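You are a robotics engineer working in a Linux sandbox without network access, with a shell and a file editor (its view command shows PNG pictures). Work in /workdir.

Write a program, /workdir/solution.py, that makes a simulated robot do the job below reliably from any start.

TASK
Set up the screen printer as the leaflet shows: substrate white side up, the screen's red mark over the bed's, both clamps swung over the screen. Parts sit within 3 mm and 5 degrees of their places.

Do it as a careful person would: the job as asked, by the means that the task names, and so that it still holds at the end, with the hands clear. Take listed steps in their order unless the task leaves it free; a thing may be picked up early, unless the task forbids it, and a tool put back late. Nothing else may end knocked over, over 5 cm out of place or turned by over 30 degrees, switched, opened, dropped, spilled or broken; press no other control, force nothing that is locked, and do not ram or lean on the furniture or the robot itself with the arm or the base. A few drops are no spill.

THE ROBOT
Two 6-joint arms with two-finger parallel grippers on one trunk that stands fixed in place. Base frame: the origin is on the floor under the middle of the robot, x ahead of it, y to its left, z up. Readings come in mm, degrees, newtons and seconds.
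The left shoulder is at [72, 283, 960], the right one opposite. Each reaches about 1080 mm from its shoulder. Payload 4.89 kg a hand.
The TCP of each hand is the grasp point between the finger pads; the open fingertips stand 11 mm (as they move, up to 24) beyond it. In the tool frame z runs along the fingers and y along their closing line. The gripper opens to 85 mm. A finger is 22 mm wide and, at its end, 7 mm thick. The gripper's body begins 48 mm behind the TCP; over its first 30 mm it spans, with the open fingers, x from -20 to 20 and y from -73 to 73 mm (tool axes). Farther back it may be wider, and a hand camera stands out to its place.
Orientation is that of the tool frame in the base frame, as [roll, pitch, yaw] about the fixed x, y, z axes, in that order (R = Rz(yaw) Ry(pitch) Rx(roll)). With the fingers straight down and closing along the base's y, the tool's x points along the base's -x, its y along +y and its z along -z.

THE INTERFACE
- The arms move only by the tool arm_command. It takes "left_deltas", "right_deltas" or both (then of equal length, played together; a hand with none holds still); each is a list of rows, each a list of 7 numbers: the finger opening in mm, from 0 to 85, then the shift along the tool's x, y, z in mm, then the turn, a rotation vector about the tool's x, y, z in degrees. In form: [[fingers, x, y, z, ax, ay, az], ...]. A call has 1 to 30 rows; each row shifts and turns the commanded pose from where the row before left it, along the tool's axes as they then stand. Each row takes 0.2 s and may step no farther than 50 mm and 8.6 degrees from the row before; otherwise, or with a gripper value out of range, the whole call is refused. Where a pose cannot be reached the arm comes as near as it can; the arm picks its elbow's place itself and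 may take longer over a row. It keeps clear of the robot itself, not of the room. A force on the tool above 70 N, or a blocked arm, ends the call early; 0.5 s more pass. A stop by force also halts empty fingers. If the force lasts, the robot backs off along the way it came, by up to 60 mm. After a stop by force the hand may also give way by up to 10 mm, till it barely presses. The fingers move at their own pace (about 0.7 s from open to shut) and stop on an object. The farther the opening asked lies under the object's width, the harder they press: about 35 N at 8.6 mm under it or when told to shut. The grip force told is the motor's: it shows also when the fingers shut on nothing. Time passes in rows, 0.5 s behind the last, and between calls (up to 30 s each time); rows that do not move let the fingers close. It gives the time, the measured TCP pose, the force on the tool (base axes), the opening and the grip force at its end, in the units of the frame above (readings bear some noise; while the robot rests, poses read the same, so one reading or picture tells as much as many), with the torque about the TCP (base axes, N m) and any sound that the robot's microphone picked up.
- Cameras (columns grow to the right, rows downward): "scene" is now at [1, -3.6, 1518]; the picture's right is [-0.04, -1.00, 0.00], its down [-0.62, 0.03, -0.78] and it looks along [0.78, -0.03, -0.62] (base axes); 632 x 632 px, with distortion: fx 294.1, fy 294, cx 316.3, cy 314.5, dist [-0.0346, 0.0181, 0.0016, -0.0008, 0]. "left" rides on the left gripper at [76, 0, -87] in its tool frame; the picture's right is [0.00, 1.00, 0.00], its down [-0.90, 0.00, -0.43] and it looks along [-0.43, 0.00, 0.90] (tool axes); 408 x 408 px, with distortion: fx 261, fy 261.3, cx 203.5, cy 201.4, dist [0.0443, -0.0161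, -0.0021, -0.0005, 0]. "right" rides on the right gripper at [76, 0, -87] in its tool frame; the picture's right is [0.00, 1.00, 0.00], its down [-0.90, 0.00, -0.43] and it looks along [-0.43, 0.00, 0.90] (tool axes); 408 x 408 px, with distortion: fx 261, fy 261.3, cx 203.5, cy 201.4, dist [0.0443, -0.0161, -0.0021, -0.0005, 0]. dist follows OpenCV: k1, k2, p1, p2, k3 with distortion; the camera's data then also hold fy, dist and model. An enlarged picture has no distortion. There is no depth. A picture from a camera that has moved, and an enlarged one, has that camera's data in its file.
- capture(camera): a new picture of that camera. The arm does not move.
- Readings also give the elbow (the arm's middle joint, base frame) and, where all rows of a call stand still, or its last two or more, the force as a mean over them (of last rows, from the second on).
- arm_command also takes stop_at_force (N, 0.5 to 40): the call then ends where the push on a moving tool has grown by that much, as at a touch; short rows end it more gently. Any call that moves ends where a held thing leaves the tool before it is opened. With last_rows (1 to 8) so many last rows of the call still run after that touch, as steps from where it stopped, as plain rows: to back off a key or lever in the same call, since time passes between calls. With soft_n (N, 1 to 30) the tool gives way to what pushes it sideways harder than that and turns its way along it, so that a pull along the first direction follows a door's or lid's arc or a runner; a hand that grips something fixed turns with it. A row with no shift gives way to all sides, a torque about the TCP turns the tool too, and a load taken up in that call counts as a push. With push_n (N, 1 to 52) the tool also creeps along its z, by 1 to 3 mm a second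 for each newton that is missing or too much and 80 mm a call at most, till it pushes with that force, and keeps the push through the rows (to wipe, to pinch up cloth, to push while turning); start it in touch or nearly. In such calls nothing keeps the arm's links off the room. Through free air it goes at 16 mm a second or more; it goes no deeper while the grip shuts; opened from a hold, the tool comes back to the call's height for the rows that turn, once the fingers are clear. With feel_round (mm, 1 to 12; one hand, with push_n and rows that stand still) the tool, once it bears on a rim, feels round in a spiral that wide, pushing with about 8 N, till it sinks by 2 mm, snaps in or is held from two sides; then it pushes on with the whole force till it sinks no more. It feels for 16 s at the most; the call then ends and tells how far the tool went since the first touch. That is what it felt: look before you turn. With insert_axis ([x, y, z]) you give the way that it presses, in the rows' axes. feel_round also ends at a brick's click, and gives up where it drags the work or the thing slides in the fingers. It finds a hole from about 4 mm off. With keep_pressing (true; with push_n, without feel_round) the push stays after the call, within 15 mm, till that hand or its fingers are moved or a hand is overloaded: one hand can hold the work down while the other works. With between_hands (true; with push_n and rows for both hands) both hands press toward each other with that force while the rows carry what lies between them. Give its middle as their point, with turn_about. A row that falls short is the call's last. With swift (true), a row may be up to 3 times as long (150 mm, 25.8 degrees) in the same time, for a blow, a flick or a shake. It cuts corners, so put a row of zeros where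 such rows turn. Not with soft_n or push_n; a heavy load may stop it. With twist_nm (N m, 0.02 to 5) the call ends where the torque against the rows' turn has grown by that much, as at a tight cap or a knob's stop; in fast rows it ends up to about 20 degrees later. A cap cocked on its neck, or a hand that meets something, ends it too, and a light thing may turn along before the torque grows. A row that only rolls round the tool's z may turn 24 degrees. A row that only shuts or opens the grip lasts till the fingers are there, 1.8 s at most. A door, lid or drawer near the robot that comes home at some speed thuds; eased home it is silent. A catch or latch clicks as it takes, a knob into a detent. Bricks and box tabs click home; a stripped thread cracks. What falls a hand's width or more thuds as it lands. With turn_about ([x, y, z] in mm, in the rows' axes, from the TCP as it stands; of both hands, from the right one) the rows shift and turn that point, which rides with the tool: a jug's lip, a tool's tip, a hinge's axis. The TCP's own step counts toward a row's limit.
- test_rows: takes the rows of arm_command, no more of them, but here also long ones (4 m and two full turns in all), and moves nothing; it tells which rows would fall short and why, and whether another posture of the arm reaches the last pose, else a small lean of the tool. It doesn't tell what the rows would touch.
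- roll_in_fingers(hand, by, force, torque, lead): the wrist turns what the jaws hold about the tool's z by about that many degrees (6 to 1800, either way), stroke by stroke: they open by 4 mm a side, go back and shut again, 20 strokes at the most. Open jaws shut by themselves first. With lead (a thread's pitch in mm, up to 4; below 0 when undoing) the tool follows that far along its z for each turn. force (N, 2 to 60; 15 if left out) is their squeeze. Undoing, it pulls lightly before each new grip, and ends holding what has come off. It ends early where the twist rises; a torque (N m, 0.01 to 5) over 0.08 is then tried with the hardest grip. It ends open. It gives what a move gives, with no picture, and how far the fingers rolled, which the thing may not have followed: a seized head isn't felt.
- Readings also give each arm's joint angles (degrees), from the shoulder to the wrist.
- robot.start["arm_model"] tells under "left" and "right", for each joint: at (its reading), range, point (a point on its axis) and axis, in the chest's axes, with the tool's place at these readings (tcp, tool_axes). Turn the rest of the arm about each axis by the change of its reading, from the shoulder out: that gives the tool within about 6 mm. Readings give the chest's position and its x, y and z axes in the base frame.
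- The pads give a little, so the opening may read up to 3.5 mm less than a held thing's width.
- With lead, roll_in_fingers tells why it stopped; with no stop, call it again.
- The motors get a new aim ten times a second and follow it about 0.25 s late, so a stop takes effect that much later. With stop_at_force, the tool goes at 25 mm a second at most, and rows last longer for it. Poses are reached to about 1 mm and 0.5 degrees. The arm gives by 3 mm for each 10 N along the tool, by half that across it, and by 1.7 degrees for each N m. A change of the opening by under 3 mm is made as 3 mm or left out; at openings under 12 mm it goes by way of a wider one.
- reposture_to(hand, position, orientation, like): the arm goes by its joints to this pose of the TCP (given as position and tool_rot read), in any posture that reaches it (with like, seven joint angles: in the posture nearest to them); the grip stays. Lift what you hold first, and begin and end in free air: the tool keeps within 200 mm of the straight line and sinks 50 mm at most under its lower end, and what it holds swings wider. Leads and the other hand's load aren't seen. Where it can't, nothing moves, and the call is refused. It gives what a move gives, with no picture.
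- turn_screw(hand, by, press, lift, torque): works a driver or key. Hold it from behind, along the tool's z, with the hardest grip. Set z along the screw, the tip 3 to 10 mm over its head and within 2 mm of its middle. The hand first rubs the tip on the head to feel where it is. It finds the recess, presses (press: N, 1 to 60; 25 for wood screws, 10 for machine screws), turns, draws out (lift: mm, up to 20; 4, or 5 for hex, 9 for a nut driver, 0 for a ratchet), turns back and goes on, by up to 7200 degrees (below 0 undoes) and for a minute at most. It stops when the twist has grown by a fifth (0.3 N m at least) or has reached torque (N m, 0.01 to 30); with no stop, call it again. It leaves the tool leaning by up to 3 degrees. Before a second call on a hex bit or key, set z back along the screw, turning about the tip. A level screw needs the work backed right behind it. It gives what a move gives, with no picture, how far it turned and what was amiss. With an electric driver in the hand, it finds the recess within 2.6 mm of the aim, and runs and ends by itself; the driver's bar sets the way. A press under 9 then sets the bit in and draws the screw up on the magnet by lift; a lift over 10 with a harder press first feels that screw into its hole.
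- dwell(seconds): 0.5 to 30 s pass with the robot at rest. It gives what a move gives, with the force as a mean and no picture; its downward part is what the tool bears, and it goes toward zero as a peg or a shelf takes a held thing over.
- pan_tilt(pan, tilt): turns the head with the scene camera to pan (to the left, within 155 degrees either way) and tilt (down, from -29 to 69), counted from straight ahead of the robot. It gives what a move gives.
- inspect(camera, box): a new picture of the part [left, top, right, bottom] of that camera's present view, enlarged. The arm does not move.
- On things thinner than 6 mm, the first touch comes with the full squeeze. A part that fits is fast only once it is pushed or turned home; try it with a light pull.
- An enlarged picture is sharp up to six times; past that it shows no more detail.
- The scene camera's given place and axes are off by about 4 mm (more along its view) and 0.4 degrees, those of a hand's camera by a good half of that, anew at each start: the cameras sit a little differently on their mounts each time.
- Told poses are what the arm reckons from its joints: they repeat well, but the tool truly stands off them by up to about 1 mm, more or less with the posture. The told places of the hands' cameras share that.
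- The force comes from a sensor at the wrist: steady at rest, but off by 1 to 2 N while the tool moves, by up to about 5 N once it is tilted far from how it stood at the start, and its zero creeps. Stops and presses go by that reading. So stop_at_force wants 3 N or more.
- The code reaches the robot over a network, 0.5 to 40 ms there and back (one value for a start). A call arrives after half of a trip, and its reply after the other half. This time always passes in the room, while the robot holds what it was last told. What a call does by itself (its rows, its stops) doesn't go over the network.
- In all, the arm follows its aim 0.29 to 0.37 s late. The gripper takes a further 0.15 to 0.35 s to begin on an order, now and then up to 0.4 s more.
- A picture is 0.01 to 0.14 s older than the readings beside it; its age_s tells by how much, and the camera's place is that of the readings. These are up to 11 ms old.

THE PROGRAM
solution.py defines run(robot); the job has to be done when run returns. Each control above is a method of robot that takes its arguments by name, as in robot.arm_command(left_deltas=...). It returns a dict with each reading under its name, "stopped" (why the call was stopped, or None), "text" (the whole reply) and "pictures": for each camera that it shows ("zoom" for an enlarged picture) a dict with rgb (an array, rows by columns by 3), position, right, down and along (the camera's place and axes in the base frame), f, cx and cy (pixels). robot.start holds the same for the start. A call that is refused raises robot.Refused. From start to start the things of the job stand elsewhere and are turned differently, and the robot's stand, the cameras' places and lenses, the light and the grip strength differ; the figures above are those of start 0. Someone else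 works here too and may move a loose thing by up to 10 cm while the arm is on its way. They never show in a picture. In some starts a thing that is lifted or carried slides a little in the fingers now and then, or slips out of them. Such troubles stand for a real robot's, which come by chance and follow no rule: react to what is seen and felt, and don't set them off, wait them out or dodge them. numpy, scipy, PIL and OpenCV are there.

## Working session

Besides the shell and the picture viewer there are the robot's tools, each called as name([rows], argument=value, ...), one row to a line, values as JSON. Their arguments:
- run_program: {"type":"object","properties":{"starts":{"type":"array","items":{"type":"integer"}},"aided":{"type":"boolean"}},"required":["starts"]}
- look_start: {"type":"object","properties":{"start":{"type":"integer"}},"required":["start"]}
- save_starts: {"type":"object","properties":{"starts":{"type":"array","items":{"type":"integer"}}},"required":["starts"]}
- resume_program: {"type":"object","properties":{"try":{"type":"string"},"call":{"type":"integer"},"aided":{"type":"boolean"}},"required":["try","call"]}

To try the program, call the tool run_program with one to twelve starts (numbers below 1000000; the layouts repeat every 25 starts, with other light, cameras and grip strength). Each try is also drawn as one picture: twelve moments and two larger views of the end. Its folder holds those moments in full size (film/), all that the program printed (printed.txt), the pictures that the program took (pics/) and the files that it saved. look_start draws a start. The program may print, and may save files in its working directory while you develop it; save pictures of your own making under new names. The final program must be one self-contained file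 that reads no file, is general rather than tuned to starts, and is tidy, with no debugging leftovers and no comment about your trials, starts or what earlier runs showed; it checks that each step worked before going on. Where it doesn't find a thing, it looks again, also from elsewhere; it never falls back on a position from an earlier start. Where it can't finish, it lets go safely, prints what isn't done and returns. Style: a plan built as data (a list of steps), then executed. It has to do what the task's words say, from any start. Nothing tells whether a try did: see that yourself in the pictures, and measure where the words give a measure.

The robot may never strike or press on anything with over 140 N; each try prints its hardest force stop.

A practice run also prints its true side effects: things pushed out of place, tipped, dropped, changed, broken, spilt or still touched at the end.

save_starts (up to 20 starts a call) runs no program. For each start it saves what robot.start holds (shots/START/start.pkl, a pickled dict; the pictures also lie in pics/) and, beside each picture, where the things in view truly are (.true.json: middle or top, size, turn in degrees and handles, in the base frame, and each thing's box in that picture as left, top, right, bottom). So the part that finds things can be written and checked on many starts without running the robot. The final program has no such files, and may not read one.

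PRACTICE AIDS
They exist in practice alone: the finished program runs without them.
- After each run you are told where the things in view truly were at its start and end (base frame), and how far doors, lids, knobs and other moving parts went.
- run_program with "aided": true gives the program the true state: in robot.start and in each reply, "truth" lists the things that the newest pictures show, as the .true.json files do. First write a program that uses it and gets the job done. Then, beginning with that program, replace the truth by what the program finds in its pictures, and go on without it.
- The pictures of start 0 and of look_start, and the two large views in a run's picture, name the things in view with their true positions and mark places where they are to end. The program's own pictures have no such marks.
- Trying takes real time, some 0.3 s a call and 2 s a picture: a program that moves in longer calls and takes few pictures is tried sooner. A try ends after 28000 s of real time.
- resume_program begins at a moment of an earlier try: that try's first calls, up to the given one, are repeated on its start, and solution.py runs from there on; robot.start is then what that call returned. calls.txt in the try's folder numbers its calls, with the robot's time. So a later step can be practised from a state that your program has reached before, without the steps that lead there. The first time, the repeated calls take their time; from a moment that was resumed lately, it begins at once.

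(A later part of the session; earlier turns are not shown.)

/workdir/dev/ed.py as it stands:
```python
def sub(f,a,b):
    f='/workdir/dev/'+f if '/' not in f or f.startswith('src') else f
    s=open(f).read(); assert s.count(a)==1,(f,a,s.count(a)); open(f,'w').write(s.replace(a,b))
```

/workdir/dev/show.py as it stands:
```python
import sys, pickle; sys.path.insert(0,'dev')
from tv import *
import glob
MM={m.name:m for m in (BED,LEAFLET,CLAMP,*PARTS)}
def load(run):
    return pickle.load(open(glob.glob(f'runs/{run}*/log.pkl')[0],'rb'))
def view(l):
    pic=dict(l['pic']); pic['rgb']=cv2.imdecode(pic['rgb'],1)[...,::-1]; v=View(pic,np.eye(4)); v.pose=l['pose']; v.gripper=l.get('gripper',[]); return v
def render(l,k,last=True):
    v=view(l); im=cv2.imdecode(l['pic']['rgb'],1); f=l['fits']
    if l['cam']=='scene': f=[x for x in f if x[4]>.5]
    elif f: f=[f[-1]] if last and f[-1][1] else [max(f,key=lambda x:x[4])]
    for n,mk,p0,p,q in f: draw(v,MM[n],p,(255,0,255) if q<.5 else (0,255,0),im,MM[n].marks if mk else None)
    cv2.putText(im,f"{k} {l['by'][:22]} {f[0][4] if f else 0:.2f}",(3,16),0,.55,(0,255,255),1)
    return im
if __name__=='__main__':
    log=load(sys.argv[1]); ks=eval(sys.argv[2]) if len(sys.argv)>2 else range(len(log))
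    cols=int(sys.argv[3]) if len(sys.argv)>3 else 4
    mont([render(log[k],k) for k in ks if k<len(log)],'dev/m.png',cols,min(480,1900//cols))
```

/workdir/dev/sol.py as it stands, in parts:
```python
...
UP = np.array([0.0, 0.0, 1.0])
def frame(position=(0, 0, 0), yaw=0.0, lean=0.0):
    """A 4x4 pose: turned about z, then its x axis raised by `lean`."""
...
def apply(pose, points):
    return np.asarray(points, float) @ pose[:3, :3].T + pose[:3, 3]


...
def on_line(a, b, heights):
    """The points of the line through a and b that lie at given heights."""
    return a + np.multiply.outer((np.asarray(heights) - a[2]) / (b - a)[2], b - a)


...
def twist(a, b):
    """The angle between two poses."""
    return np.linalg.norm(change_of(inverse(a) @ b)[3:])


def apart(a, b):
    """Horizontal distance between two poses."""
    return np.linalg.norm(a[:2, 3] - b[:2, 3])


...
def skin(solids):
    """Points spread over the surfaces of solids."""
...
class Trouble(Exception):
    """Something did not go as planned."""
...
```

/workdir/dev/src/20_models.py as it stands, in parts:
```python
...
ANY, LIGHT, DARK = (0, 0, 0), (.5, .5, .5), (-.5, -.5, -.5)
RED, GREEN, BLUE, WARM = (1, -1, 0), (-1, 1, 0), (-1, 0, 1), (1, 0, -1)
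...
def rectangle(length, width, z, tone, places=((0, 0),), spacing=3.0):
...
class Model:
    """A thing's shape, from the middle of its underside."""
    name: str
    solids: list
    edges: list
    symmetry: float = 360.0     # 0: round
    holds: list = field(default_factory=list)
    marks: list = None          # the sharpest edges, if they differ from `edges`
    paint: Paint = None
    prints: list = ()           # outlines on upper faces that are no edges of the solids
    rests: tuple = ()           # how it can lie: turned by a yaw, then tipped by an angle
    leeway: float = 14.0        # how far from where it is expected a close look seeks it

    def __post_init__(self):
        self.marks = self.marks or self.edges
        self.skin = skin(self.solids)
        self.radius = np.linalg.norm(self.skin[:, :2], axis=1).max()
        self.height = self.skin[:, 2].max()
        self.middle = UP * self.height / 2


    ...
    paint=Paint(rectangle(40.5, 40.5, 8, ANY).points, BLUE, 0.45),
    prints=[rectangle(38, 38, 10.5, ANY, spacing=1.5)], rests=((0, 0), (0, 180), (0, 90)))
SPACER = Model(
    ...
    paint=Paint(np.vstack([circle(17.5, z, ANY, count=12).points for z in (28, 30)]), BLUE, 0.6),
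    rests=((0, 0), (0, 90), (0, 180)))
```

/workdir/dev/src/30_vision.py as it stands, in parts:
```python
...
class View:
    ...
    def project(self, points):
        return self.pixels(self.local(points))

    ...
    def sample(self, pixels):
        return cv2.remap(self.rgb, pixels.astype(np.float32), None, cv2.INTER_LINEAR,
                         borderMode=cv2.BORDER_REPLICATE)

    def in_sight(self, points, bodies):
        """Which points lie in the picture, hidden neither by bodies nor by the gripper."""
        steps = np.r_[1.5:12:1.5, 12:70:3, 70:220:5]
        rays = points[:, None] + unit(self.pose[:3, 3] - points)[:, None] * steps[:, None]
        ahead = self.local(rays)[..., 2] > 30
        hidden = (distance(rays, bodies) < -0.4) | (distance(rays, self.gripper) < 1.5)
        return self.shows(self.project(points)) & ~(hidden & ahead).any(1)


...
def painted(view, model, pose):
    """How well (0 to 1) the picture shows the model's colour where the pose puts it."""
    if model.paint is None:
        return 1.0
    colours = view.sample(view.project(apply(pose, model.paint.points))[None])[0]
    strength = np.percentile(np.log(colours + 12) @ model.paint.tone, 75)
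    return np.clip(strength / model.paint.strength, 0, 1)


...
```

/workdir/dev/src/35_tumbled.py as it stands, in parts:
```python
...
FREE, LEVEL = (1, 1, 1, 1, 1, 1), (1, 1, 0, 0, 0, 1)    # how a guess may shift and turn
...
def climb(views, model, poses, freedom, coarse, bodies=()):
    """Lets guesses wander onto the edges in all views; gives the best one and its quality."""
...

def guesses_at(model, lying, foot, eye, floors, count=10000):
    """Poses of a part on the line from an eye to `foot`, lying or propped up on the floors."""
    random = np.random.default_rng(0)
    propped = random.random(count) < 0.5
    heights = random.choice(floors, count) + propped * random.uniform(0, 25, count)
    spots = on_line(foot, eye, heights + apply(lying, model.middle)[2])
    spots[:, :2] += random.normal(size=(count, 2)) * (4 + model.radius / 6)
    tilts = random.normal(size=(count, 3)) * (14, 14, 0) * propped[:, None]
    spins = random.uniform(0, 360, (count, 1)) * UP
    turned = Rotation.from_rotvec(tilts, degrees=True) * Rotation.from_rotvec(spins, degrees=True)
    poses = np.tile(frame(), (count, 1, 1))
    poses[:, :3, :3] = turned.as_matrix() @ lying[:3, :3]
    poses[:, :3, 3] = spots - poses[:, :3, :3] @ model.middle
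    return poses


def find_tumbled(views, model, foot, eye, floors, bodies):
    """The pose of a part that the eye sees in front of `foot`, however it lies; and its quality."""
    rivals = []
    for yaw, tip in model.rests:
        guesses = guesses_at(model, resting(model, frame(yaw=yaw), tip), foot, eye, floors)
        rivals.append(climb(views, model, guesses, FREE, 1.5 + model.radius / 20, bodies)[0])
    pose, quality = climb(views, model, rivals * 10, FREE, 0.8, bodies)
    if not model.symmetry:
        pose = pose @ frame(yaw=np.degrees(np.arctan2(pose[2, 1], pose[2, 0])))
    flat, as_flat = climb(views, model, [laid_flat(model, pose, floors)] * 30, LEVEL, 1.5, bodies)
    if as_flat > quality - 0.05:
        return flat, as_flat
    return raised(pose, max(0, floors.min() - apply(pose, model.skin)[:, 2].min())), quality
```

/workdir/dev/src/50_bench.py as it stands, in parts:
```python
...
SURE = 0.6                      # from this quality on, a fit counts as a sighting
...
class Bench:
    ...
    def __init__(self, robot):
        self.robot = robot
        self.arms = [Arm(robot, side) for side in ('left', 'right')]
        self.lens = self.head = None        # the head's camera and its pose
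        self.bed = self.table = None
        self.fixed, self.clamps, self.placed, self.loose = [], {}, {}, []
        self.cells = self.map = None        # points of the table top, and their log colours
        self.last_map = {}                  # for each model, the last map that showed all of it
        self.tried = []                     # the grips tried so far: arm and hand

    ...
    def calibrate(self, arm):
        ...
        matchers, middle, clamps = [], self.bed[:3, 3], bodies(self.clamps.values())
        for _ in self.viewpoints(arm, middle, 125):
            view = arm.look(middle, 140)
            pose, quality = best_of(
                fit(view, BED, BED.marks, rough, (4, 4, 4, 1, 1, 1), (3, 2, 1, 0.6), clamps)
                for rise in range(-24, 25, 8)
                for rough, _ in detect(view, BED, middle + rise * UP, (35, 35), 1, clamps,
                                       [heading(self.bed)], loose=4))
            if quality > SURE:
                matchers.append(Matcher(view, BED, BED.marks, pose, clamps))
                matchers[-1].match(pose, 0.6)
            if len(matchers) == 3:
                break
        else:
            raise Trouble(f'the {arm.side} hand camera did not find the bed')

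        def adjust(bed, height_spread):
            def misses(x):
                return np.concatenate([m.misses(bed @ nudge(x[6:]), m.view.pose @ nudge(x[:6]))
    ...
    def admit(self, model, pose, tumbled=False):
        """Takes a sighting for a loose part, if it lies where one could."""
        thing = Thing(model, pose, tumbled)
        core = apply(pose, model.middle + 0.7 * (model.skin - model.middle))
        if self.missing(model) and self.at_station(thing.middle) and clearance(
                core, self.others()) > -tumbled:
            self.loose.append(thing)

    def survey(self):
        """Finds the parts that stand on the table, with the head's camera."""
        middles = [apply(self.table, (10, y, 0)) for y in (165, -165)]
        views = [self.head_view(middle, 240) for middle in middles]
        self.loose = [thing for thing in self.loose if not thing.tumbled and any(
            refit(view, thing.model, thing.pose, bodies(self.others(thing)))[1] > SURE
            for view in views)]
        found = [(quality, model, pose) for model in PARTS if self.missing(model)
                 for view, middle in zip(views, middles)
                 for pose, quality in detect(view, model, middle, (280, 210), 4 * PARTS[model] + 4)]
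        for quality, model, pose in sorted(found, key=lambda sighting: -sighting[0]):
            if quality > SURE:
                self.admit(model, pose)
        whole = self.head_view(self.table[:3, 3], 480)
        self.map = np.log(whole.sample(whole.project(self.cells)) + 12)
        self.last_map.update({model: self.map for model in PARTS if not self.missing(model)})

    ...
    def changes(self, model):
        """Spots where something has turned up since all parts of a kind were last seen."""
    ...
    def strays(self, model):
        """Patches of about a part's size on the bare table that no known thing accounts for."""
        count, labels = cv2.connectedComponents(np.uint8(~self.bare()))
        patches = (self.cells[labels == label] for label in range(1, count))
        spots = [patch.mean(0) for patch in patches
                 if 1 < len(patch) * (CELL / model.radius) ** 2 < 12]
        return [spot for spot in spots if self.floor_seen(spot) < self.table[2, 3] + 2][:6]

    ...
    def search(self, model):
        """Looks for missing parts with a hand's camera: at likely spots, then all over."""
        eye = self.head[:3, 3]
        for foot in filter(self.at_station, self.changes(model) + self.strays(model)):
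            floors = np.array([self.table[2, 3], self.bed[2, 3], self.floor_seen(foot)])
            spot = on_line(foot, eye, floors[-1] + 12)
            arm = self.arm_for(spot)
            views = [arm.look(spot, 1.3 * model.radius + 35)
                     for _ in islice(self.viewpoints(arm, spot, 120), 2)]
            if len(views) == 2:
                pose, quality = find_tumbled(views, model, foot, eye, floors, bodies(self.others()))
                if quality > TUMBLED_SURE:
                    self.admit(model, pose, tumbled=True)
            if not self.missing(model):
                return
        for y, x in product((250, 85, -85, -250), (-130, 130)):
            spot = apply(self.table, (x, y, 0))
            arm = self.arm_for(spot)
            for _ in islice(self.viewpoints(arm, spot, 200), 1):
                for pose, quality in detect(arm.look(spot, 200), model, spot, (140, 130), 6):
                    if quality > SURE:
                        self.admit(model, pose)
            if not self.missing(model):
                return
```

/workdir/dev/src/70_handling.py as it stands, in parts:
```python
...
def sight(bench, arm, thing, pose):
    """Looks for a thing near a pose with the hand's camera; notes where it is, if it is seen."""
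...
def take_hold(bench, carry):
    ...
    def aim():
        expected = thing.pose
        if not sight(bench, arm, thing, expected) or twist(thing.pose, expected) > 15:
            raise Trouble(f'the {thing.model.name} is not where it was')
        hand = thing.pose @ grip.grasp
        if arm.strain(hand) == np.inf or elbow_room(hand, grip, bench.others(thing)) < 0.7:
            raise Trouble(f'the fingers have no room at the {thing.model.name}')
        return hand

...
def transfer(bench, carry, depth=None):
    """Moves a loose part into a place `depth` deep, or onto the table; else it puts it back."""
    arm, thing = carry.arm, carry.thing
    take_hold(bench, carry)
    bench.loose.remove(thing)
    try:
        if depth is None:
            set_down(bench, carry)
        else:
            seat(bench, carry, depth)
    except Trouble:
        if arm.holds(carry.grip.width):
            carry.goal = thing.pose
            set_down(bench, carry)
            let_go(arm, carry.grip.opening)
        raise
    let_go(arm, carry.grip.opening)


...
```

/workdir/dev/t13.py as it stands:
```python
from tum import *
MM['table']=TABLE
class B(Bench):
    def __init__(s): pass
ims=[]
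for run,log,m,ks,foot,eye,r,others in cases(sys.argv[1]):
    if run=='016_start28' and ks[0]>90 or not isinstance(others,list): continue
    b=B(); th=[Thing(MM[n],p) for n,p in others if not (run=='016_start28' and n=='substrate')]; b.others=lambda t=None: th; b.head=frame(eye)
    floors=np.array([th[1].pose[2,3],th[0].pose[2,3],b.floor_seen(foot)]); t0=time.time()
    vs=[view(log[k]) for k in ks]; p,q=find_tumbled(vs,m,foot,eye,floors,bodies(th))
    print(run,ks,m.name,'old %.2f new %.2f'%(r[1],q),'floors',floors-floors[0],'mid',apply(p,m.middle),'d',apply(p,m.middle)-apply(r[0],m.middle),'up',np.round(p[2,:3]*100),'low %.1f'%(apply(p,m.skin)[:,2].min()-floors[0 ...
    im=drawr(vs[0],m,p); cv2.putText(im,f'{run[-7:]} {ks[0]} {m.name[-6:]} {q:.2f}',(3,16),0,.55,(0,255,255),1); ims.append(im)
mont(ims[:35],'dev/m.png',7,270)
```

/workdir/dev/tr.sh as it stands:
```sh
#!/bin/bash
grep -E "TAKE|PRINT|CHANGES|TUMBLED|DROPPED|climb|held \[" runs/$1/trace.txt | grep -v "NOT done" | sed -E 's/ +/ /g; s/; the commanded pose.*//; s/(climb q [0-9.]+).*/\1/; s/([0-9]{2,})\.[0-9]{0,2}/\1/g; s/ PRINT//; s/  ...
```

View /workdir/dev/m.png

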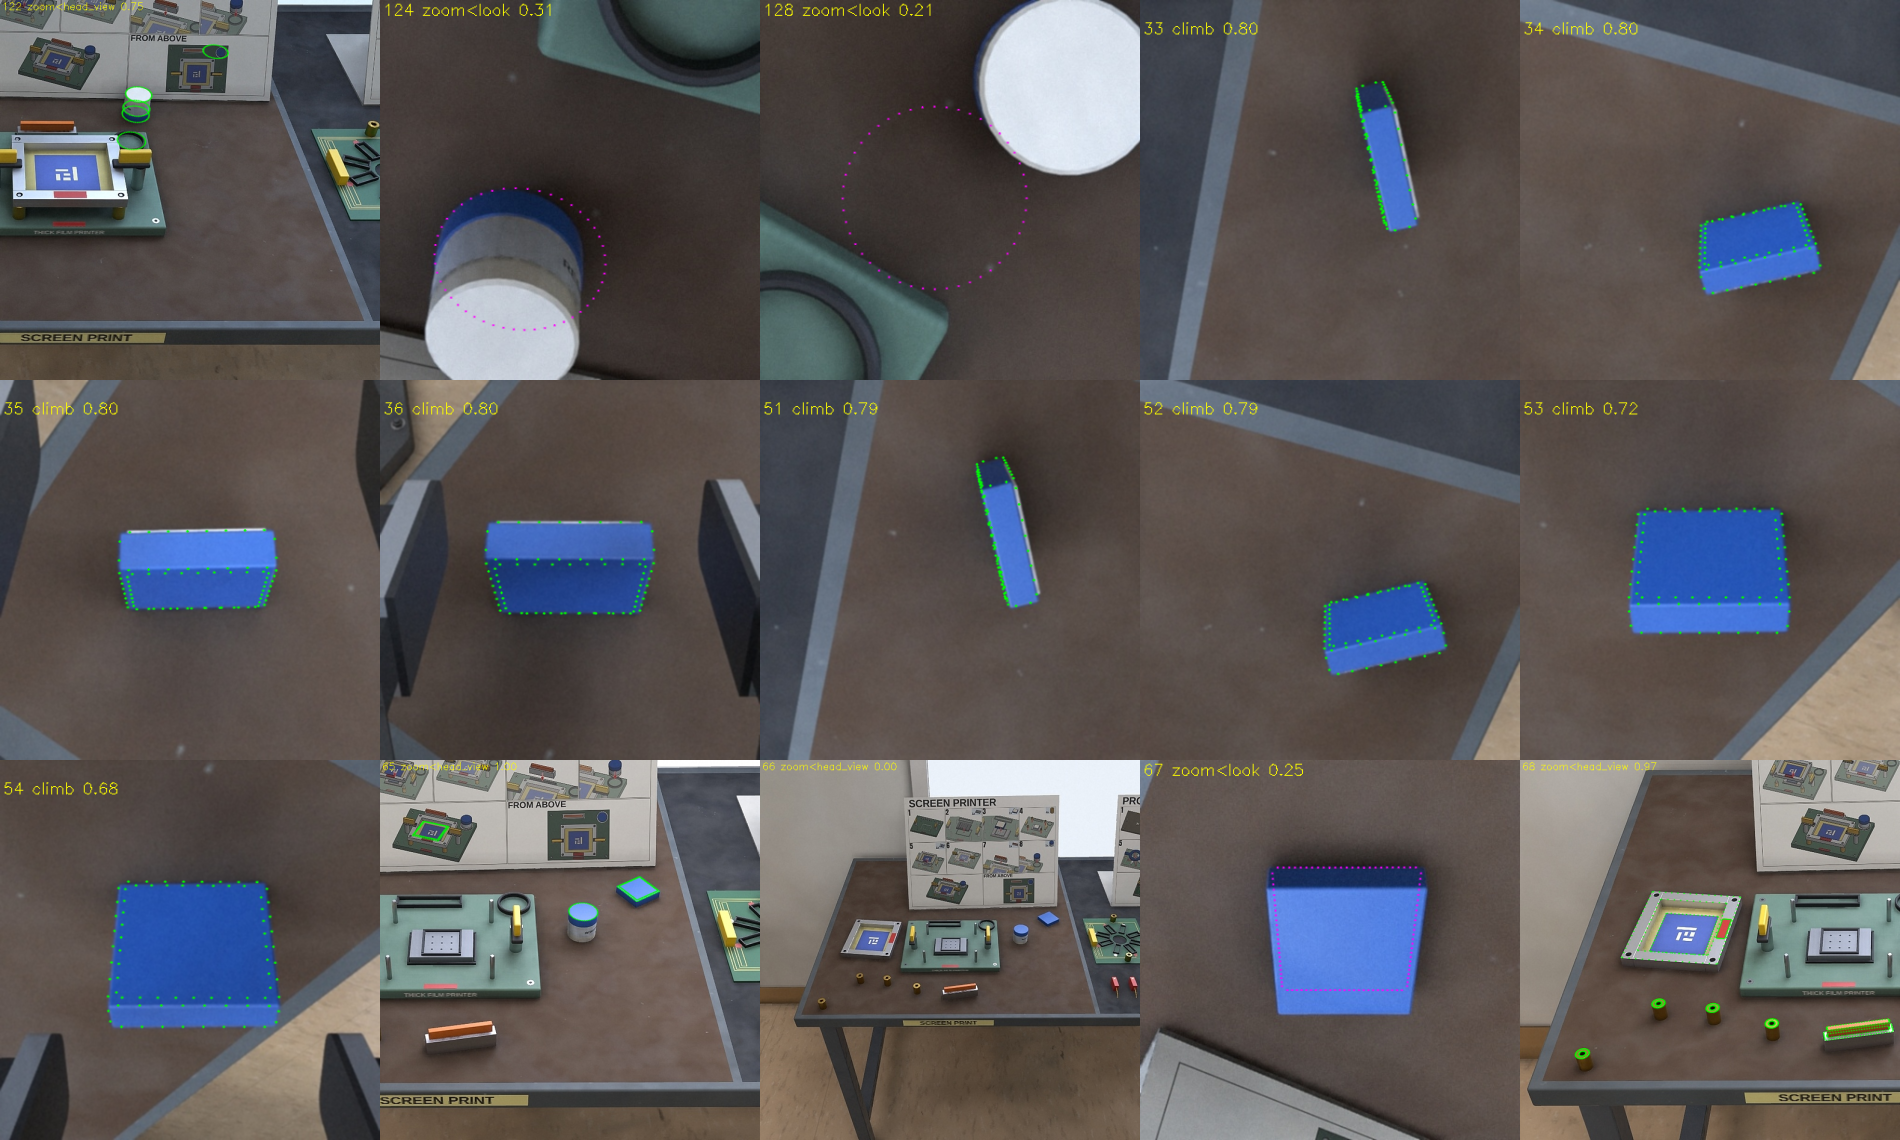

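```bash
cd /workdir/dev && cat > e5.py <<'E'
from ed import sub
sub('src/20_models.py','''    rests: tuple = ()  ''','''    blue: tuple = None          # the heights between which it is blue
    rests: tuple = ()  ''')
sub('src/20_models.py','''    prints=[rectangle(38, 38, 10.5, ANY, spacing=1.5)], rests=((0, 0), (0, 180), (0, 90)))''','''    prints=[rectangle(38, 38, 10.5, ANY, spacing=1.5)], blue=(-1, 9),
    rests=((0, 0), (0, 180), (0, 90)))''')
sub('src/20_models.py','''    rests=((0, 0), (0, 90), (0, 180)))''','''    blue=(28, 38), rests=((0, 0), (0, 90), (0, 180)))''')
sub('src/30_vision.py','''    def in_sight(self''','''    def tint(self, points, tone):
        return np.log(self.sample(self.project(points)[None])[0] + 12) @ tone

    def in_sight(self''')
sub('src/30_vision.py','''    colours = view.sample(view.project(apply(pose, model.paint.points))[None])[0]
    strength = np.percentile(np.log(colours + 12) @ model.paint.tone, 75)
''','''    strength = np.percentile(view.tint(apply(pose, model.paint.points), model.paint.tone), 75)
''')
sub('src/35_tumbled.py','''def guesses_at(''','''def right_way_round(views, model, pose):
    """A pose or its upside-down twin, whichever has the part's blue where the views show blue."""
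    heights, inner = model.skin[:, 2], model.middle + 0.9 * (model.skin - model.middle)
    signs = np.where((model.blue[0] < heights) & (heights < model.blue[1]), 1, -1)

    def agreement(guess):
        return sum(signs * (view.tint(apply(guess, inner), BLUE).clip(0, 0.7) - 0.35)
                   @ view.in_sight(apply(guess, model.skin), [(guess, model.solids)])
                   for view in views)

    return max(pose, pose @ frame(UP * model.height, lean=180), key=agreement)


def guesses_at(''')
sub('src/35_tumbled.py','''        rivals.append(climb(views, model, guesses, FREE, 1.5 + model.radius / 20, bodies)[0])
''','''        pose, _ = climb(views, model, guesses, FREE, 1.5 + model.radius / 20, bodies)
        rivals.append(right_way_round(views, model, pose) if model.blue else pose)
''')
sub('src/50_bench.py','''        self.tried = []  ''','''        self.refuted = []                   # things that a hand's camera did not find where seen
        self.tried = []  ''')
sub('src/50_bench.py','''            if quality > SURE:
                self.admit(model, pose)
        whole''','''            if quality > SURE and all(apart(pose, thing.pose) > 20 for thing in self.refuted):
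                self.admit(model, pose)
        whole''')
sub('src/50_bench.py','''        for foot in filter(self.at_station, self.changes(model) + self.strays(model)):
''','''        feet = [on_line(eye, thing.middle, self.table[2, 3])
                for thing in self.refuted if thing.model is model]
        for foot in filter(self.at_station, feet + self.changes(model) + self.strays(model)):
''')
sub('src/70_handling.py','''        if not sight(bench, arm, thing, expected) or twist(thing.pose, expected) > 15:
            raise Trouble(f'the {thing.model.name} is not where it was')
''','''        if not sight(bench, arm, thing, expected):
            bench.refute(thing)
            raise Trouble(f'the {thing.model.name} is not where it was')
        if twist(thing.pose, expected) > 15:
            raise Trouble(f'the {thing.model.name} has been turned')
''')
sub('src/70_handling.py','''    bench.loose.remove(thing)
''','''    bench.loose.remove(thing)
    bench.refuted.clear()
''')
sub('src/50_bench.py','''    def survey(self):''','''    def refute(self, thing):
        if thing in self.loose:
            self.loose.remove(thing)
            self.refuted.append(thing)

    def survey(self):''')
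E
python3 e5.py && rm e5.py && ./build.sh dev/h.py dev/drop.py && cd .. && python3 dev/t13.py '017_start2[68]' | cut -c1-170; dev/tr.sh 017_start29 | grep -B4 -A6 "met some"; dev/tr.sh 017_start33 | grep -A6 "not where";  dev/tr.sh 017_start25 | grep -B6 -A6 "not where"
```

```text
017_start26 [24, 25] substrate old 0.90 new 0.90 floors [ 0. 16.  0.] mid [ 907.2 -298.2  760.8] d [-0. -0. -0.] up [100.  -0.   0.] low 0.0 t7
017_start26 [45, 46] spacer old 0.86 new 0.85 floors [ 0. 16. 16.] mid [770.6  -5.6 763.4] d [-0.  -0.1 -0. ] up [100.   0.  -0.] low 16.0 t7
017_start26 [54, 55] spacer old 0.86 new 0.86 floors [ 0. 16.  0.] mid [714.9 109.2 747.4] d [ 0.1 -0.  -0. ] up [100.  -0.  -0.] low 0.0 t7
017_start28 [24, 25] substrate old 0.95 new 0.95 floors [ 0. 16.  0.] mid [723.9 -49.8 745.9] d [-0.  -0.1  0.4] up [  -0.   -0. -100.] low 1.6 t8
017_start28 [33, 34] substrate old 0.80 new 0.93 floors [ 0. 16.  0.] mid [ 736.7 -220.9  760.2] d [-0. -0. -0.] up [-100.   -0.   -0.] low 0.0 t6
017_start28 [42, 43] substrate old 0.96 new 0.96 floors [ 0. 16.  0.] mid [ 945.8 -218.8  745.8] d [ 0.1  0.1 -0.3] up [  -1.   -0. -100.] low 1.3 t6
017_start28 [51, 52] substrate old 0.79 new 0.91 floors [ 0. 16.  0.] mid [ 735.  -221.2  760.2] d [ 0.1 -0.3 -0. ] up [-100.   -0.   -0.] low 0.0 t6
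017_start28 [60, 61] substrate old 0.90 new 0.90 floors [ 0. 16.  0.] mid [ 737.8 -160.8  744.2] d [-0.  0.  0.] up [   0.   -0. -100.] low 0.0 t7
[853s 186c] TUMBLED squeegee q 0.83 [ 744 -289 746] up [-0. 1. -0.] pics [118, 119]
[853s 187c] TAKE squeegee right w 80 85 cost 10 TUMBLED from [ 743 -292 757 0 62 -106] to [ 943 -240 758 0 -28 0 ]
[867s 187c] climb q 0.83
[871s 187c] climb q 0.82
[875s 187c] squeegee in its slot: the fingers met something at the squeegee
[900s 194c] CHANGES squeegee [[ 755 -290 739]]
[912s 198c] TUMBLED squeegee q 0.82 [ 744 -289 746] up [-0. 1. -0.] pics [127, 128]
[912s 199c] TAKE squeegee right w 80 85 cost 11 TUMBLED from [ 744 -291 758 0 -28 73] to [ 715 -192 757 0 62 -90 ]
[920s 199c] climb q 0.78
[924s 199c] climb q 0.91
[958s 206c] TAKE squeegee left w 80 85 cost 24 from [ 715 -178 763 0 -22 -90] to [928 19 779 0 -21 -0.26]
[286s 69c] spacer on pin 2: the spacer is not where it was
[295s 76c] TAKE spacer right w 16 30 cost 8.3 from [684 97 772 0 -8. 0 ] to [837 -12 788 -0.01 -7.91 15]
[322s 77c] held [ 0.63 0.26 -0.49 0.13 -0.49 0 ]
[338s 77c] done: spacer on pin 2
[342s 80c] TAKE spacer left w 16 30 cost 6.2 from [626 298 771 0 0. 0 ] to [731 111 787 0.07 0.05 14]
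[364s 81c] held [-0.05 -0.04 -0.02 0.12 -0.11 -0.2 ]
[380s 81c] done: spacer on pin 3
[301s 76c] held [-0.27 0.32 -0.09 0.13 0.04 0.09]
[316s 76c] done: spacer on pin 2
[320s 80c] TAKE spacer right w 16 30 cost 6.0 from [700 -28 771 0 0. 15 ] to [780 11 787 0.03 0.1 14]
[344s 80c] DROPPED at [760 0.9 839 -0.1 -0.1 15]
[344s 80c] spacer on pin 3: (test drop)
[351s 87c] TAKE spacer right w 16 30 cost 6.0 from [713 -21 771 0 0. 15 ] to [780 11 787 0.03 0.1 14]
[366s 87c] spacer on pin 3: the spacer is not where it was
[374s 94c] TAKE spacer left w 16 30 cost 7.8 from [ 665 -103 771 0 0. -60 ] to [781 12 788 0.15 0.05 14]
[401s 95c] held [ 0.09 0.22 -0.5 -0.12 0.17 0 ]
[416s 95c] done: spacer on pin 3
[420s 98c] TAKE spacer left w 16 30 cost 14 from [1014 265 773 0 -33 -30 ] to [ 772 -107 789 0.07 -32 -30]
[444s 99c] DROPPED at [920 122 841 -0.16 -32 -30]
[444s 99c] spacer on pin 4: (test drop)
```

run_program(starts=[26,28,34,35,36,50])

```text
start 26: the program ran to its end; ended at 1144 s after 544 calls; force stops 0; side effects: none; picture: runs/018_start26/film.png
truly, at the start (base frame, mm): vacuum nest middle [779.0, -368.0, 746.0], turned -132.0 degrees; blank substrate middle [969.0, -360.0, 745.0], turned -58.0 degrees; spacer middle [633.0, 119.0, 751.0], turned 40.0 degrees; spacer middle [677.0, -81.0, 751.0], turned -2.0 degrees; spacer middle [634.0, -206.0, 751.0], turned 163.0 degrees; spacer middle [723.0, -40.0, 751.0], turned 119.0 degrees; printing screen middle [846.0, 127.0, 747.0], turned -164.0 degrees; squeegee middle [724.0, -112.0, 756.0], turned -96.0 degrees; paste pot middle [991.0, -148.0, 758.0], turned 125.0 degrees; red probe middle [699.0, -484.0, 749.0], turned 0.0 degrees; red probe middle [699.0, -526.0, 749.0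], turned 0.0 degrees; red probe middle [699.0, -568.0, 749.0], turned 0.0 degrees; red probe middle [699.0, -610.0, 749.0], turned 0.0 degrees; thumb nut middle [710.0, -672.0, 747.0], turned -90.0 degrees; right swing clamp middle [826.0, -192.0, 803.0], turned to 0.0 degrees (shut 0.0, open 90.0); probe board middle [880.0, -531.0, 751.0], turned 0.0 degrees
truly, at the end (base frame, mm): spacer middle [889.0, -38.0, 767.0], turned 9.0 degrees; spacer middle [889.0, -162.0, 767.0], turned 24.0 degrees; spacer middle [781.0, -162.0, 767.0], turned -46.0 degrees; printing screen middle [835.0, -100.0, 785.0], turned -90.0 degrees; squeegee middle [929.0, -80.0, 772.0], turned 90.0 degrees; paste pot middle [923.0, -192.0, 774.0], turned 105.0 degrees
truly, parts that move: right swing clamp turns from 0 (shut) to 90 (open) degrees: 0 at the start, 0 to 89.8 on the way, 89.8 at the end; left swing clamp turns from 0 (shut) to 90 (open) degrees: 0 at the start, 0 to 90 on the way, 90 at the end
nest in the bed's frame: (test drop)
substrate in the nest: (test drop)
spacer on pin 1: (test drop)
spacer on pin 2: (test drop)
spacer on pin 4: (test drop)
spacer on pin 4: stopped in row 7 (right hand): the held thing left the tool; the commanded pose is now the measured one
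screen on the pins: (test drop)
paste pot in its ring: (test drop)
paste pot in its ring: stopped in row 6 (right hand): the held thing left the tool; the commanded pose is now the measured one
sim 1144s cpu 201s pics 168

start 28: the program ran to its end; ended at 850 s after 412 calls; force stops 0; side effects: none; picture: runs/018_start28/film.png
truly, at the start (base frame, mm): vacuum nest middle [777.0, -210.0, 746.0], turned 115.0 degrees; blank substrate middle [753.0, -117.0, 745.0], turned -136.0 degrees; spacer middle [771.0, 196.0, 751.0], turned -124.0 degrees; spacer middle [745.0, 124.0, 751.0], turned -110.0 degrees; spacer middle [699.0, 331.0, 751.0], turned 48.0 degrees; spacer middle [779.0, 260.0, 751.0], turned 19.0 degrees; printing screen middle [932.0, 256.0, 747.0], turned -6.0 degrees; squeegee middle [732.0, 24.0, 756.0], turned -80.0 degrees; paste pot middle [933.0, -129.0, 758.0], turned -20.0 degrees; red probe middle [749.0, -334.0, 749.0], turned 0.0 degrees
truly, at the end (base frame, mm): spacer middle [831.0, -13.0, 767.0], turned -94.0 degrees; spacer middle [939.0, -12.0, 767.0], turned -63.0 degrees; spacer middle [831.0, 111.0, 767.0], turned 86.0 degrees; spacer middle [940.0, 111.0, 767.0], turned 4.0 degrees; printing screen middle [885.0, 49.0, 785.0], turned -90.0 degrees; squeegee middle [979.0, 69.0, 772.0], turned -90.0 degrees; paste pot middle [972.0, -42.0, 774.0], turned -35.0 degrees
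truly, parts that move: left swing clamp turns from 0 (shut) to 90 (open) degrees: 0 at the start, 0 to 89.9 on the way, 89.9 at the end; right swing clamp turns from 0 (shut) to 90 (open) degrees: 0 at the start, 0 to 89.7 on the way, 89.7 at the end
nest in the bed's frame: stopped in row 5 (left hand): the held thing left the tool; the commanded pose is now the measured one
substrate in the nest: (test drop)
substrate in the nest: the substrate is not where it was
spacer on pin 2: stopped in row 7 (right hand): the held thing left the tool; the commanded pose is now the measured one
spacer on pin 3: (test drop)
spacer on pin 4: stopped in row 5 (left hand): the held thing left the tool; the commanded pose is now the measured one
screen on the pins: the fingers have no room at the screen
sim 850s cpu 166s pics 131

start 34: the program ran to its end; ended at 1139 s after 530 calls; force stops 0; side effects: none; picture: runs/018_start34/film.png
truly, at the start (base frame, mm): vacuum nest middle [745.0, -317.0, 746.0], turned -44.0 degrees; blank substrate middle [648.0, -228.0, 745.0], turned -110.0 degrees; spacer middle [617.0, 40.0, 751.0], turned 139.0 degrees; spacer middle [624.0, -42.0, 751.0], turned 4.0 degrees; spacer middle [616.0, -2.0, 751.0], turned 161.0 degrees; spacer middle [702.0, 187.0, 751.0], turned -12.0 degrees; printing screen middle [869.0, 189.0, 747.0], turned 85.0 degrees; squeegee middle [595.0, -298.0, 756.0], turned 23.0 degrees; paste pot middle [929.0, -280.0, 758.0], turned -39.0 degrees; red probe middle [599.0, -434.0, 749.0], turned 0.0 degrees; red probe middle [599.0, -476.0, 749.0], turned 0.0 degrees; left swing clamp middle [726.0, 42.0, 803.0], turned to 0.0 degrees (shut 0.0, open 90.0); right swing clamp middle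 [726.0, -142.0, 803.0], turned to 0.0 degrees (shut 0.0, open 90.0); red probe middle [599.0, -518.0, 749.0], turned 0.0 degrees; red probe middle [599.0, -560.0, 749.0], turned 0.0 degrees
truly, at the end (base frame, mm): spacer middle [789.0, -112.0, 767.0], turned 131.0 degrees; spacer middle [681.0, 12.0, 767.0], turned -7.0 degrees; spacer middle [681.0, -112.0, 767.0], turned 77.0 degrees; spacer middle [789.0, 12.0, 767.0], turned -20.0 degrees; printing screen middle [735.0, -50.0, 785.0], turned -90.0 degrees; squeegee middle [829.0, -30.0, 772.0], turned 91.0 degrees; paste pot middle [823.0, -142.0, 774.0], turned -39.0 degrees; red probe middle [599.0, -518.0, 749.0], turned 0.0 degrees; red probe middle [599.0, -560.0, 749.0], turned 0.0 degrees; red probe middle [599.0, -476.0, 749.0], turned 0.0 degrees; red probe middle [599.0, -434.0, 749.0], turned 0.0 degrees; thumb nut middle [610.0, -622.0, 747.0], turned -90.0 degrees; needle guard middle [610.0, -710.0, 753.0], turned -90.0 degrees
truly, parts that move: left swing clamp turns from 0 (shut) to 90 (open) degrees: 0 at the start, 0 to 90 on the way, 90 at the end; right swing clamp turns from 0 (shut) to 90 (open) degrees: 0 at the start, 0 to 89.5 on the way, 89.5 at the end
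substrate in the nest: (test drop)
spacer on pin 2: (test drop)
spacer on pin 3: (test drop)
spacer on pin 3: the spacer cannot be gripped where it lies
spacer on pin 3: the spacer cannot be gripped where it lies
spacer on pin 3: the spacer cannot be gripped where it lies
sim 1139s cpu 206s pics 171

start 35: the program ran to its end; ended at 850 s after 390 calls; force stops 0; side effects: none; picture: runs/018_start35/film.png
truly, at the start (base frame, mm): vacuum nest middle [856.0, -272.0, 746.0], turned -12.0 degrees; blank substrate middle [769.0, -383.0, 745.0], turned 10.0 degrees; spacer middle [683.0, -78.0, 751.0], turned 109.0 degrees; spacer middle [716.0, 71.0, 751.0], turned -30.0 degrees; spacer middle [697.0, 123.0, 751.0], turned 14.0 degrees; spacer middle [747.0, -87.0, 751.0], turned 32.0 degrees; printing screen middle [898.0, 130.0, 747.0], turned 165.0 degrees; squeegee middle [689.0, -253.0, 756.0], turned 120.0 degrees; paste pot middle [898.0, -397.0, 758.0], turned 89.0 degrees; red probe middle [699.0, -484.0, 749.0], turned 0.0 degrees; right swing clamp middle [826.0, -192.0, 803.0], turned to 0.0 degrees (shut 0.0, open 90.0); red probe middle [699.0, -526.0, 749.0], turned 0.0 degrees; red probe middle [699.0, -568.0, 749.0], turned 0.0 degrees; left swing clamp middle [826.0, -8.0, 803.0], turned to 0.0 degrees (shut 0.0, open 90.0); red probe middle [699.0, -610.0, 749.0], turned 0.0 degrees
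truly, at the end (base frame, mm): spacer middle [889.0, -38.0, 767.0], turned 99.0 degrees; spacer middle [781.0, -38.0, 767.0], turned -45.0 degrees; spacer middle [889.0, -162.0, 767.0], turned -25.0 degrees; spacer middle [781.0, -162.0, 767.0], turned 140.0 degrees; printing screen middle [834.0, -101.0, 785.0], turned -90.0 degrees; squeegee middle [929.0, -80.0, 772.0], turned 90.0 degrees; paste pot middle [923.0, -192.0, 774.0], turned 103.0 degrees
truly, parts that move: right swing clamp turns from 0 (shut) to 90 (open) degrees: 0 at the start, 0 to 89.8 on the way, 89.8 at the end; left swing clamp turns from 0 (shut) to 90 (open) degrees: 0 at the start, 0 to 89.5 on the way, 89.5 at the end
spacer on pin 1: (test drop)
spacer on pin 4: (test drop)
screen on the pins: (test drop)
sim 850s cpu 183s pics 120

start 36: the program ran to its end; ended at 889 s after 426 calls; force stops 0; side effects: none; picture: runs/018_start36/film.png
truly, at the start (base frame, mm): vacuum nest middle [777.0, -307.0, 746.0], turned 119.0 degrees; blank substrate middle [940.0, -273.0, 745.0], turned -81.0 degrees; spacer middle [758.0, 245.0, 751.0], turned -173.0 degrees; spacer middle [690.0, 47.0, 751.0], turned -1.0 degrees; spacer middle [744.0, -13.0, 751.0], turned -32.0 degrees; spacer middle [740.0, 202.0, 751.0], turned 60.0 degrees; printing screen middle [865.0, 170.0, 747.0], turned -83.0 degrees; squeegee middle [665.0, -234.0, 756.0], turned 117.0 degrees; paste pot middle [697.0, -139.0, 758.0], turned -25.0 degrees; right swing clamp middle [826.0, -142.0, 803.0], turned to 0.0 degrees (shut 0.0, open 90.0); left swing clamp middle [826.0, 42.0, 803.0], turned to 0.0 degrees (shut 0.0, open 90.0); red probe middle [699.0, -434.0, 749.0], turned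 0.0 degrees; red probe middle [699.0, -476.0, 749.0], turned 0.0 degrees
truly, at the end (base frame, mm): spacer middle [781.0, 12.0, 767.0], turned 178.0 degrees; spacer middle [889.0, -112.0, 767.0], turned 30.0 degrees; spacer middle [781.0, -112.0, 767.0], turned 70.0 degrees; spacer middle [889.0, 12.0, 767.0], turned 42.0 degrees; printing screen middle [835.0, -51.0, 785.0], turned -90.0 degrees; squeegee middle [929.0, -31.0, 772.0], turned 90.0 degrees; paste pot middle [922.0, -142.0, 774.0], turned -40.0 degrees
truly, parts that move: right swing clamp turns from 0 (shut) to 90 (open) degrees: 0 at the start, 0 to 89.9 on the way, 89.9 at the end; left swing clamp turns from 0 (shut) to 90 (open) degrees: 0 at the start, 0 to 89.3 on the way, 89.3 at the end
nest in the bed's frame: (test drop)
substrate in the nest: the substrate is not where it was
substrate in the nest: (test drop)
spacer on pin 1: (test drop)
spacer on pin 2: (test drop)
spacer on pin 3: (test drop)
spacer on pin 4: (test drop)
sim 889s cpu 196s pics 133

start 50: the program ran to its end; ended at 1580 s after 530 calls; force stops 0; side effects: none; picture: runs/018_start50/film.png
truly, at the start (base frame, mm): vacuum nest middle [725.0, -325.0, 746.0], turned -125.0 degrees; blank substrate middle [733.0, -184.0, 745.0], turned -20.0 degrees; spacer middle [1022.0, 264.0, 751.0], turned -161.0 degrees; spacer middle [701.0, -29.0, 751.0], turned -52.0 degrees; spacer middle [691.0, 84.0, 751.0], turned 61.0 degrees; spacer middle [645.0, 147.0, 751.0], turned -52.0 degrees; printing screen middle [857.0, 166.0, 747.0], turned 15.0 degrees; squeegee middle [650.0, -50.0, 756.0], turned -90.0 degrees; paste pot middle [667.0, -240.0, 758.0], turned -86.0 degrees; right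 swing clamp middle [826.0, -142.0, 803.0], turned to 0.0 degrees (shut 0.0, open 90.0); red probe middle [699.0, -434.0, 749.0], turned 0.0 degrees; red probe middle [699.0, -476.0, 749.0], turned 0.0 degrees; left swing clamp middle [826.0, 42.0, 803.0], turned to 0.0 degrees (shut 0.0, open 90.0)
truly, at the end (base frame, mm): vacuum nest middle [800.0, -260.0, 746.0], turned 120.0 degrees; blank substrate middle [733.0, -184.0, 745.0], turned -20.0 degrees; spacer middle [1022.0, 264.0, 751.0], turned -161.0 degrees; spacer middle [701.0, -29.0, 751.0], turned -52.0 degrees; spacer middle [691.0, 84.0, 751.0], turned 61.0 degrees; spacer middle [645.0, 147.0, 751.0], turned -52.0 degrees; printing screen middle [857.0, 166.0, 747.0], turned 15.0 degrees; squeegee middle [650.0, -50.0, 756.0], turned -90.0 degrees; paste pot middle [667.0, -240.0, 758.0], turned -86.0 degrees
truly, parts that move: right swing clamp turns from 0 (shut) to 90 (open) degrees: 0 at the start, 0 to 0 on the way, 0 at the end; left swing clamp turns from 0 (shut) to 90 (open) degrees: 0 at the start, 0 to 0 on the way, 0 at the end
nest in the bed's frame: (test drop)
nest in the bed's frame: no vacuum nest is to be seen
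nest in the bed's frame: no vacuum nest is to be seen
nest in the bed's frame: no vacuum nest is to be seen
nest in the bed's frame: no vacuum nest is to be seen
nest in the bed's frame: no vacuum nest is to be seen
nest in the bed's frame: no vacuum nest is to be seen
nest in the bed's frame: no vacuum nest is to be seen
nest in the bed's frame: no vacuum nest is to be seen
nest in the bed's frame: no vacuum nest is to be seen
nest in the bed's frame: no vacuum nest is to be seen
nest in the bed's frame: no vacuum nest is to be seen
NOT done: nest in the bed's frame
NOT done: substrate in the nest
NOT done: spacer on pin 1
NOT done: spacer on pin 2
NOT done: spacer on pin 3
NOT done: spacer on pin 4
NOT done: substrate in the nest, checked again
NOT done: spacer on pin 1, checked again
NOT done: spacer on pin 2, checked again
NOT done: spacer on pin 3, checked again
NOT done: spacer on pin 4, checked again
NOT done: screen on the pins
NOT done: left clamp over the screen
NOT done: right clamp over the screen
NOT done: squeegee in its slot
NOT done: paste pot in its ring
NOT done: left clamp over the screen, checked again
NOT done: right clamp over the screen, checked again
NOT done: squeegee in its slot, checked again
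NOT done: paste pot in its ring, checked again
sim 1580s cpu 678s pics 243
```

```bash
cd /workdir && grep -E "TAKE|PRINT|CHANGES|STRAYS|TUMBLED|DROPPED" runs/018_start50/trace.txt | head -14 | cut -c1-170; dev/tr.sh 018_start34 | grep -A26 "pin 3: (test"; dev/tr.sh 018_start28 | grep -B3 -A3 "no room"; python3 dev/tum.py '018_start[35][04]'
```

```text
[78s 16c] PRINT done: printer found
[83s 42c] TAKE vacuum nest right w 54 68 cost 3.0  from [ 723.41 -325.83  763.56    0.      0.     55.2 ] to [834.94 -50.26 779.27   0.12   0.02  89.95]
[132s 44c] DROPPED at [ 798.9 -141.1  859.7   -0.1    0.2   78.3]
[132s 44c] PRINT nest in the bed's frame: (test drop)
[155s 53c] CHANGES vacuum nest [[ 806.2  -262.36  739.39]]
[155s 53c] STRAYS [[ 806.24 -262.91  739.39]
[163s 64c] TUMBLED vacuum nest q 0.59 [ 799.77 -260.08  745.89] up [ 0.  0. -1.] pics [17, 18]
[181s 72c] TUMBLED vacuum nest q 0.59 [ 800.16 -260.01  745.89] up [-0. -0. -1.] pics [19, 20]
[196s 82c] TUMBLED vacuum nest q 0.64 [643.3  -52.83 776.17] up [ 0.02  0.98 -0.18] pics [21, 22]
[219s 91c] TUMBLED vacuum nest q 0.56 [839.8  107.59 783.27] up [-0.03  1.    0.1 ] pics [23, 24]
[263s 103c] PRINT nest in the bed's frame: no vacuum nest is to be seen
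[288s 114c] CHANGES vacuum nest [[ 806.2  -262.36  739.39]]
[288s 114c] STRAYS [[ 806.25 -262.69  739.39]
[297s 123c] TUMBLED vacuum nest q 0.59 [ 800.12 -260.07  745.89] up [-0.  0. -1.] pics [38, 39]
[592s 122c] spacer on pin 3: (test drop)
[608s 124c] CHANGES spacer [[649 -20 739]]
[620s 131c] TUMBLED spacer q 0.87 [642 -18 748] up [ 1. 0 -0.01] pics [82, 83]
[620s 135c] making room: spacer
[620s 135c] TAKE spacer right w 16 30 cost 2.0 from [623 -42 771 0 0. 45 ] to [ 585 -140 771 0 0. 15 ]
[671s 137c] CHANGES spacer [[ 653 -20 739]
[683s 144c] TUMBLED spacer q 0.89 [642 -18 746] up [ 1. 0 0.] pics [91, 92]
[683s 148c] spacer on pin 3: the spacer cannot be gripped where it lies
[710s 149c] CHANGES spacer [[ 649 -18 739]
[721s 157c] TUMBLED spacer q 0.85 [642 -17 746] up [ 1. 0 -0.] pics [98, 99]
[721s 161c] spacer on pin 3: the spacer cannot be gripped where it lies
[748s 162c] CHANGES spacer [[ 649 -18 739]
[760s 170c] TUMBLED spacer q 0.85 [642 -17 746] up [ 1. 0 -0.] pics [105, 106]
[760s 173c] spacer on pin 3: the spacer cannot be gripped where it lies
[786s 174c] CHANGES spacer [[ 649 -18 739]
[798s 182c] TUMBLED spacer q 0.85 [642 -17 746] up [ 1. 0 0.] pics [112, 113]
[798s 182c] TAKE spacer left w 16 23 cost 19 TUMBLED from [629 -11 768 0 -36 -26] to [636 189 765 0 54 0 ]
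[814s 182c] climb q 0.92
[819s 182c] climb q 0.96
[845s 187c] TAKE spacer right w 16 30 cost 5.9 from [ 585 -139 771 0 0. 15 ] to [681 12 787 0.05 0.05 29]
[868s 189c] held [-0.14 0.48 -0.31 0.03 -0.53 0.2 ]
[884s 189c] done: spacer on pin 3
[888s 190c] TAKE spacer left w 16 30 cost 5.9 from [616 190 771 0 0. -15 ] to [ 680 -112 787 -0.03 0.08 -29]
[909s 191c] held [ 0.58 -0.14 0.28 0.2 -0.11 -0.01]
[924s 191c] done: spacer on pin 4
[924s 191c] done: substrate in the nest, checked again
[924s 191c] done: spacer on pin 1, checked again
[638s 143c] done: spacer on pin 3, checked again
[638s 143c] done: spacer on pin 4, checked again
[643s 144c] TAKE screen left w 16 30 cost 15 from [924 204 768 0 -8. -5.82] to [831 52 806 -0.11 -8. -89]
[648s 146c] screen on the pins: the fingers have no room at the screen
[656s 147c] TAKE screen left w 16 30 cost 15 from [936 202 768 0.07 -8.01 -5.92] to [831 40 806 -0.11 -8. -89]
[683s 150c] held [ 0.47 0.01 -0.54 0.05 -0.01 0.16]
[695s 151c] done: screen on the pins
78
```

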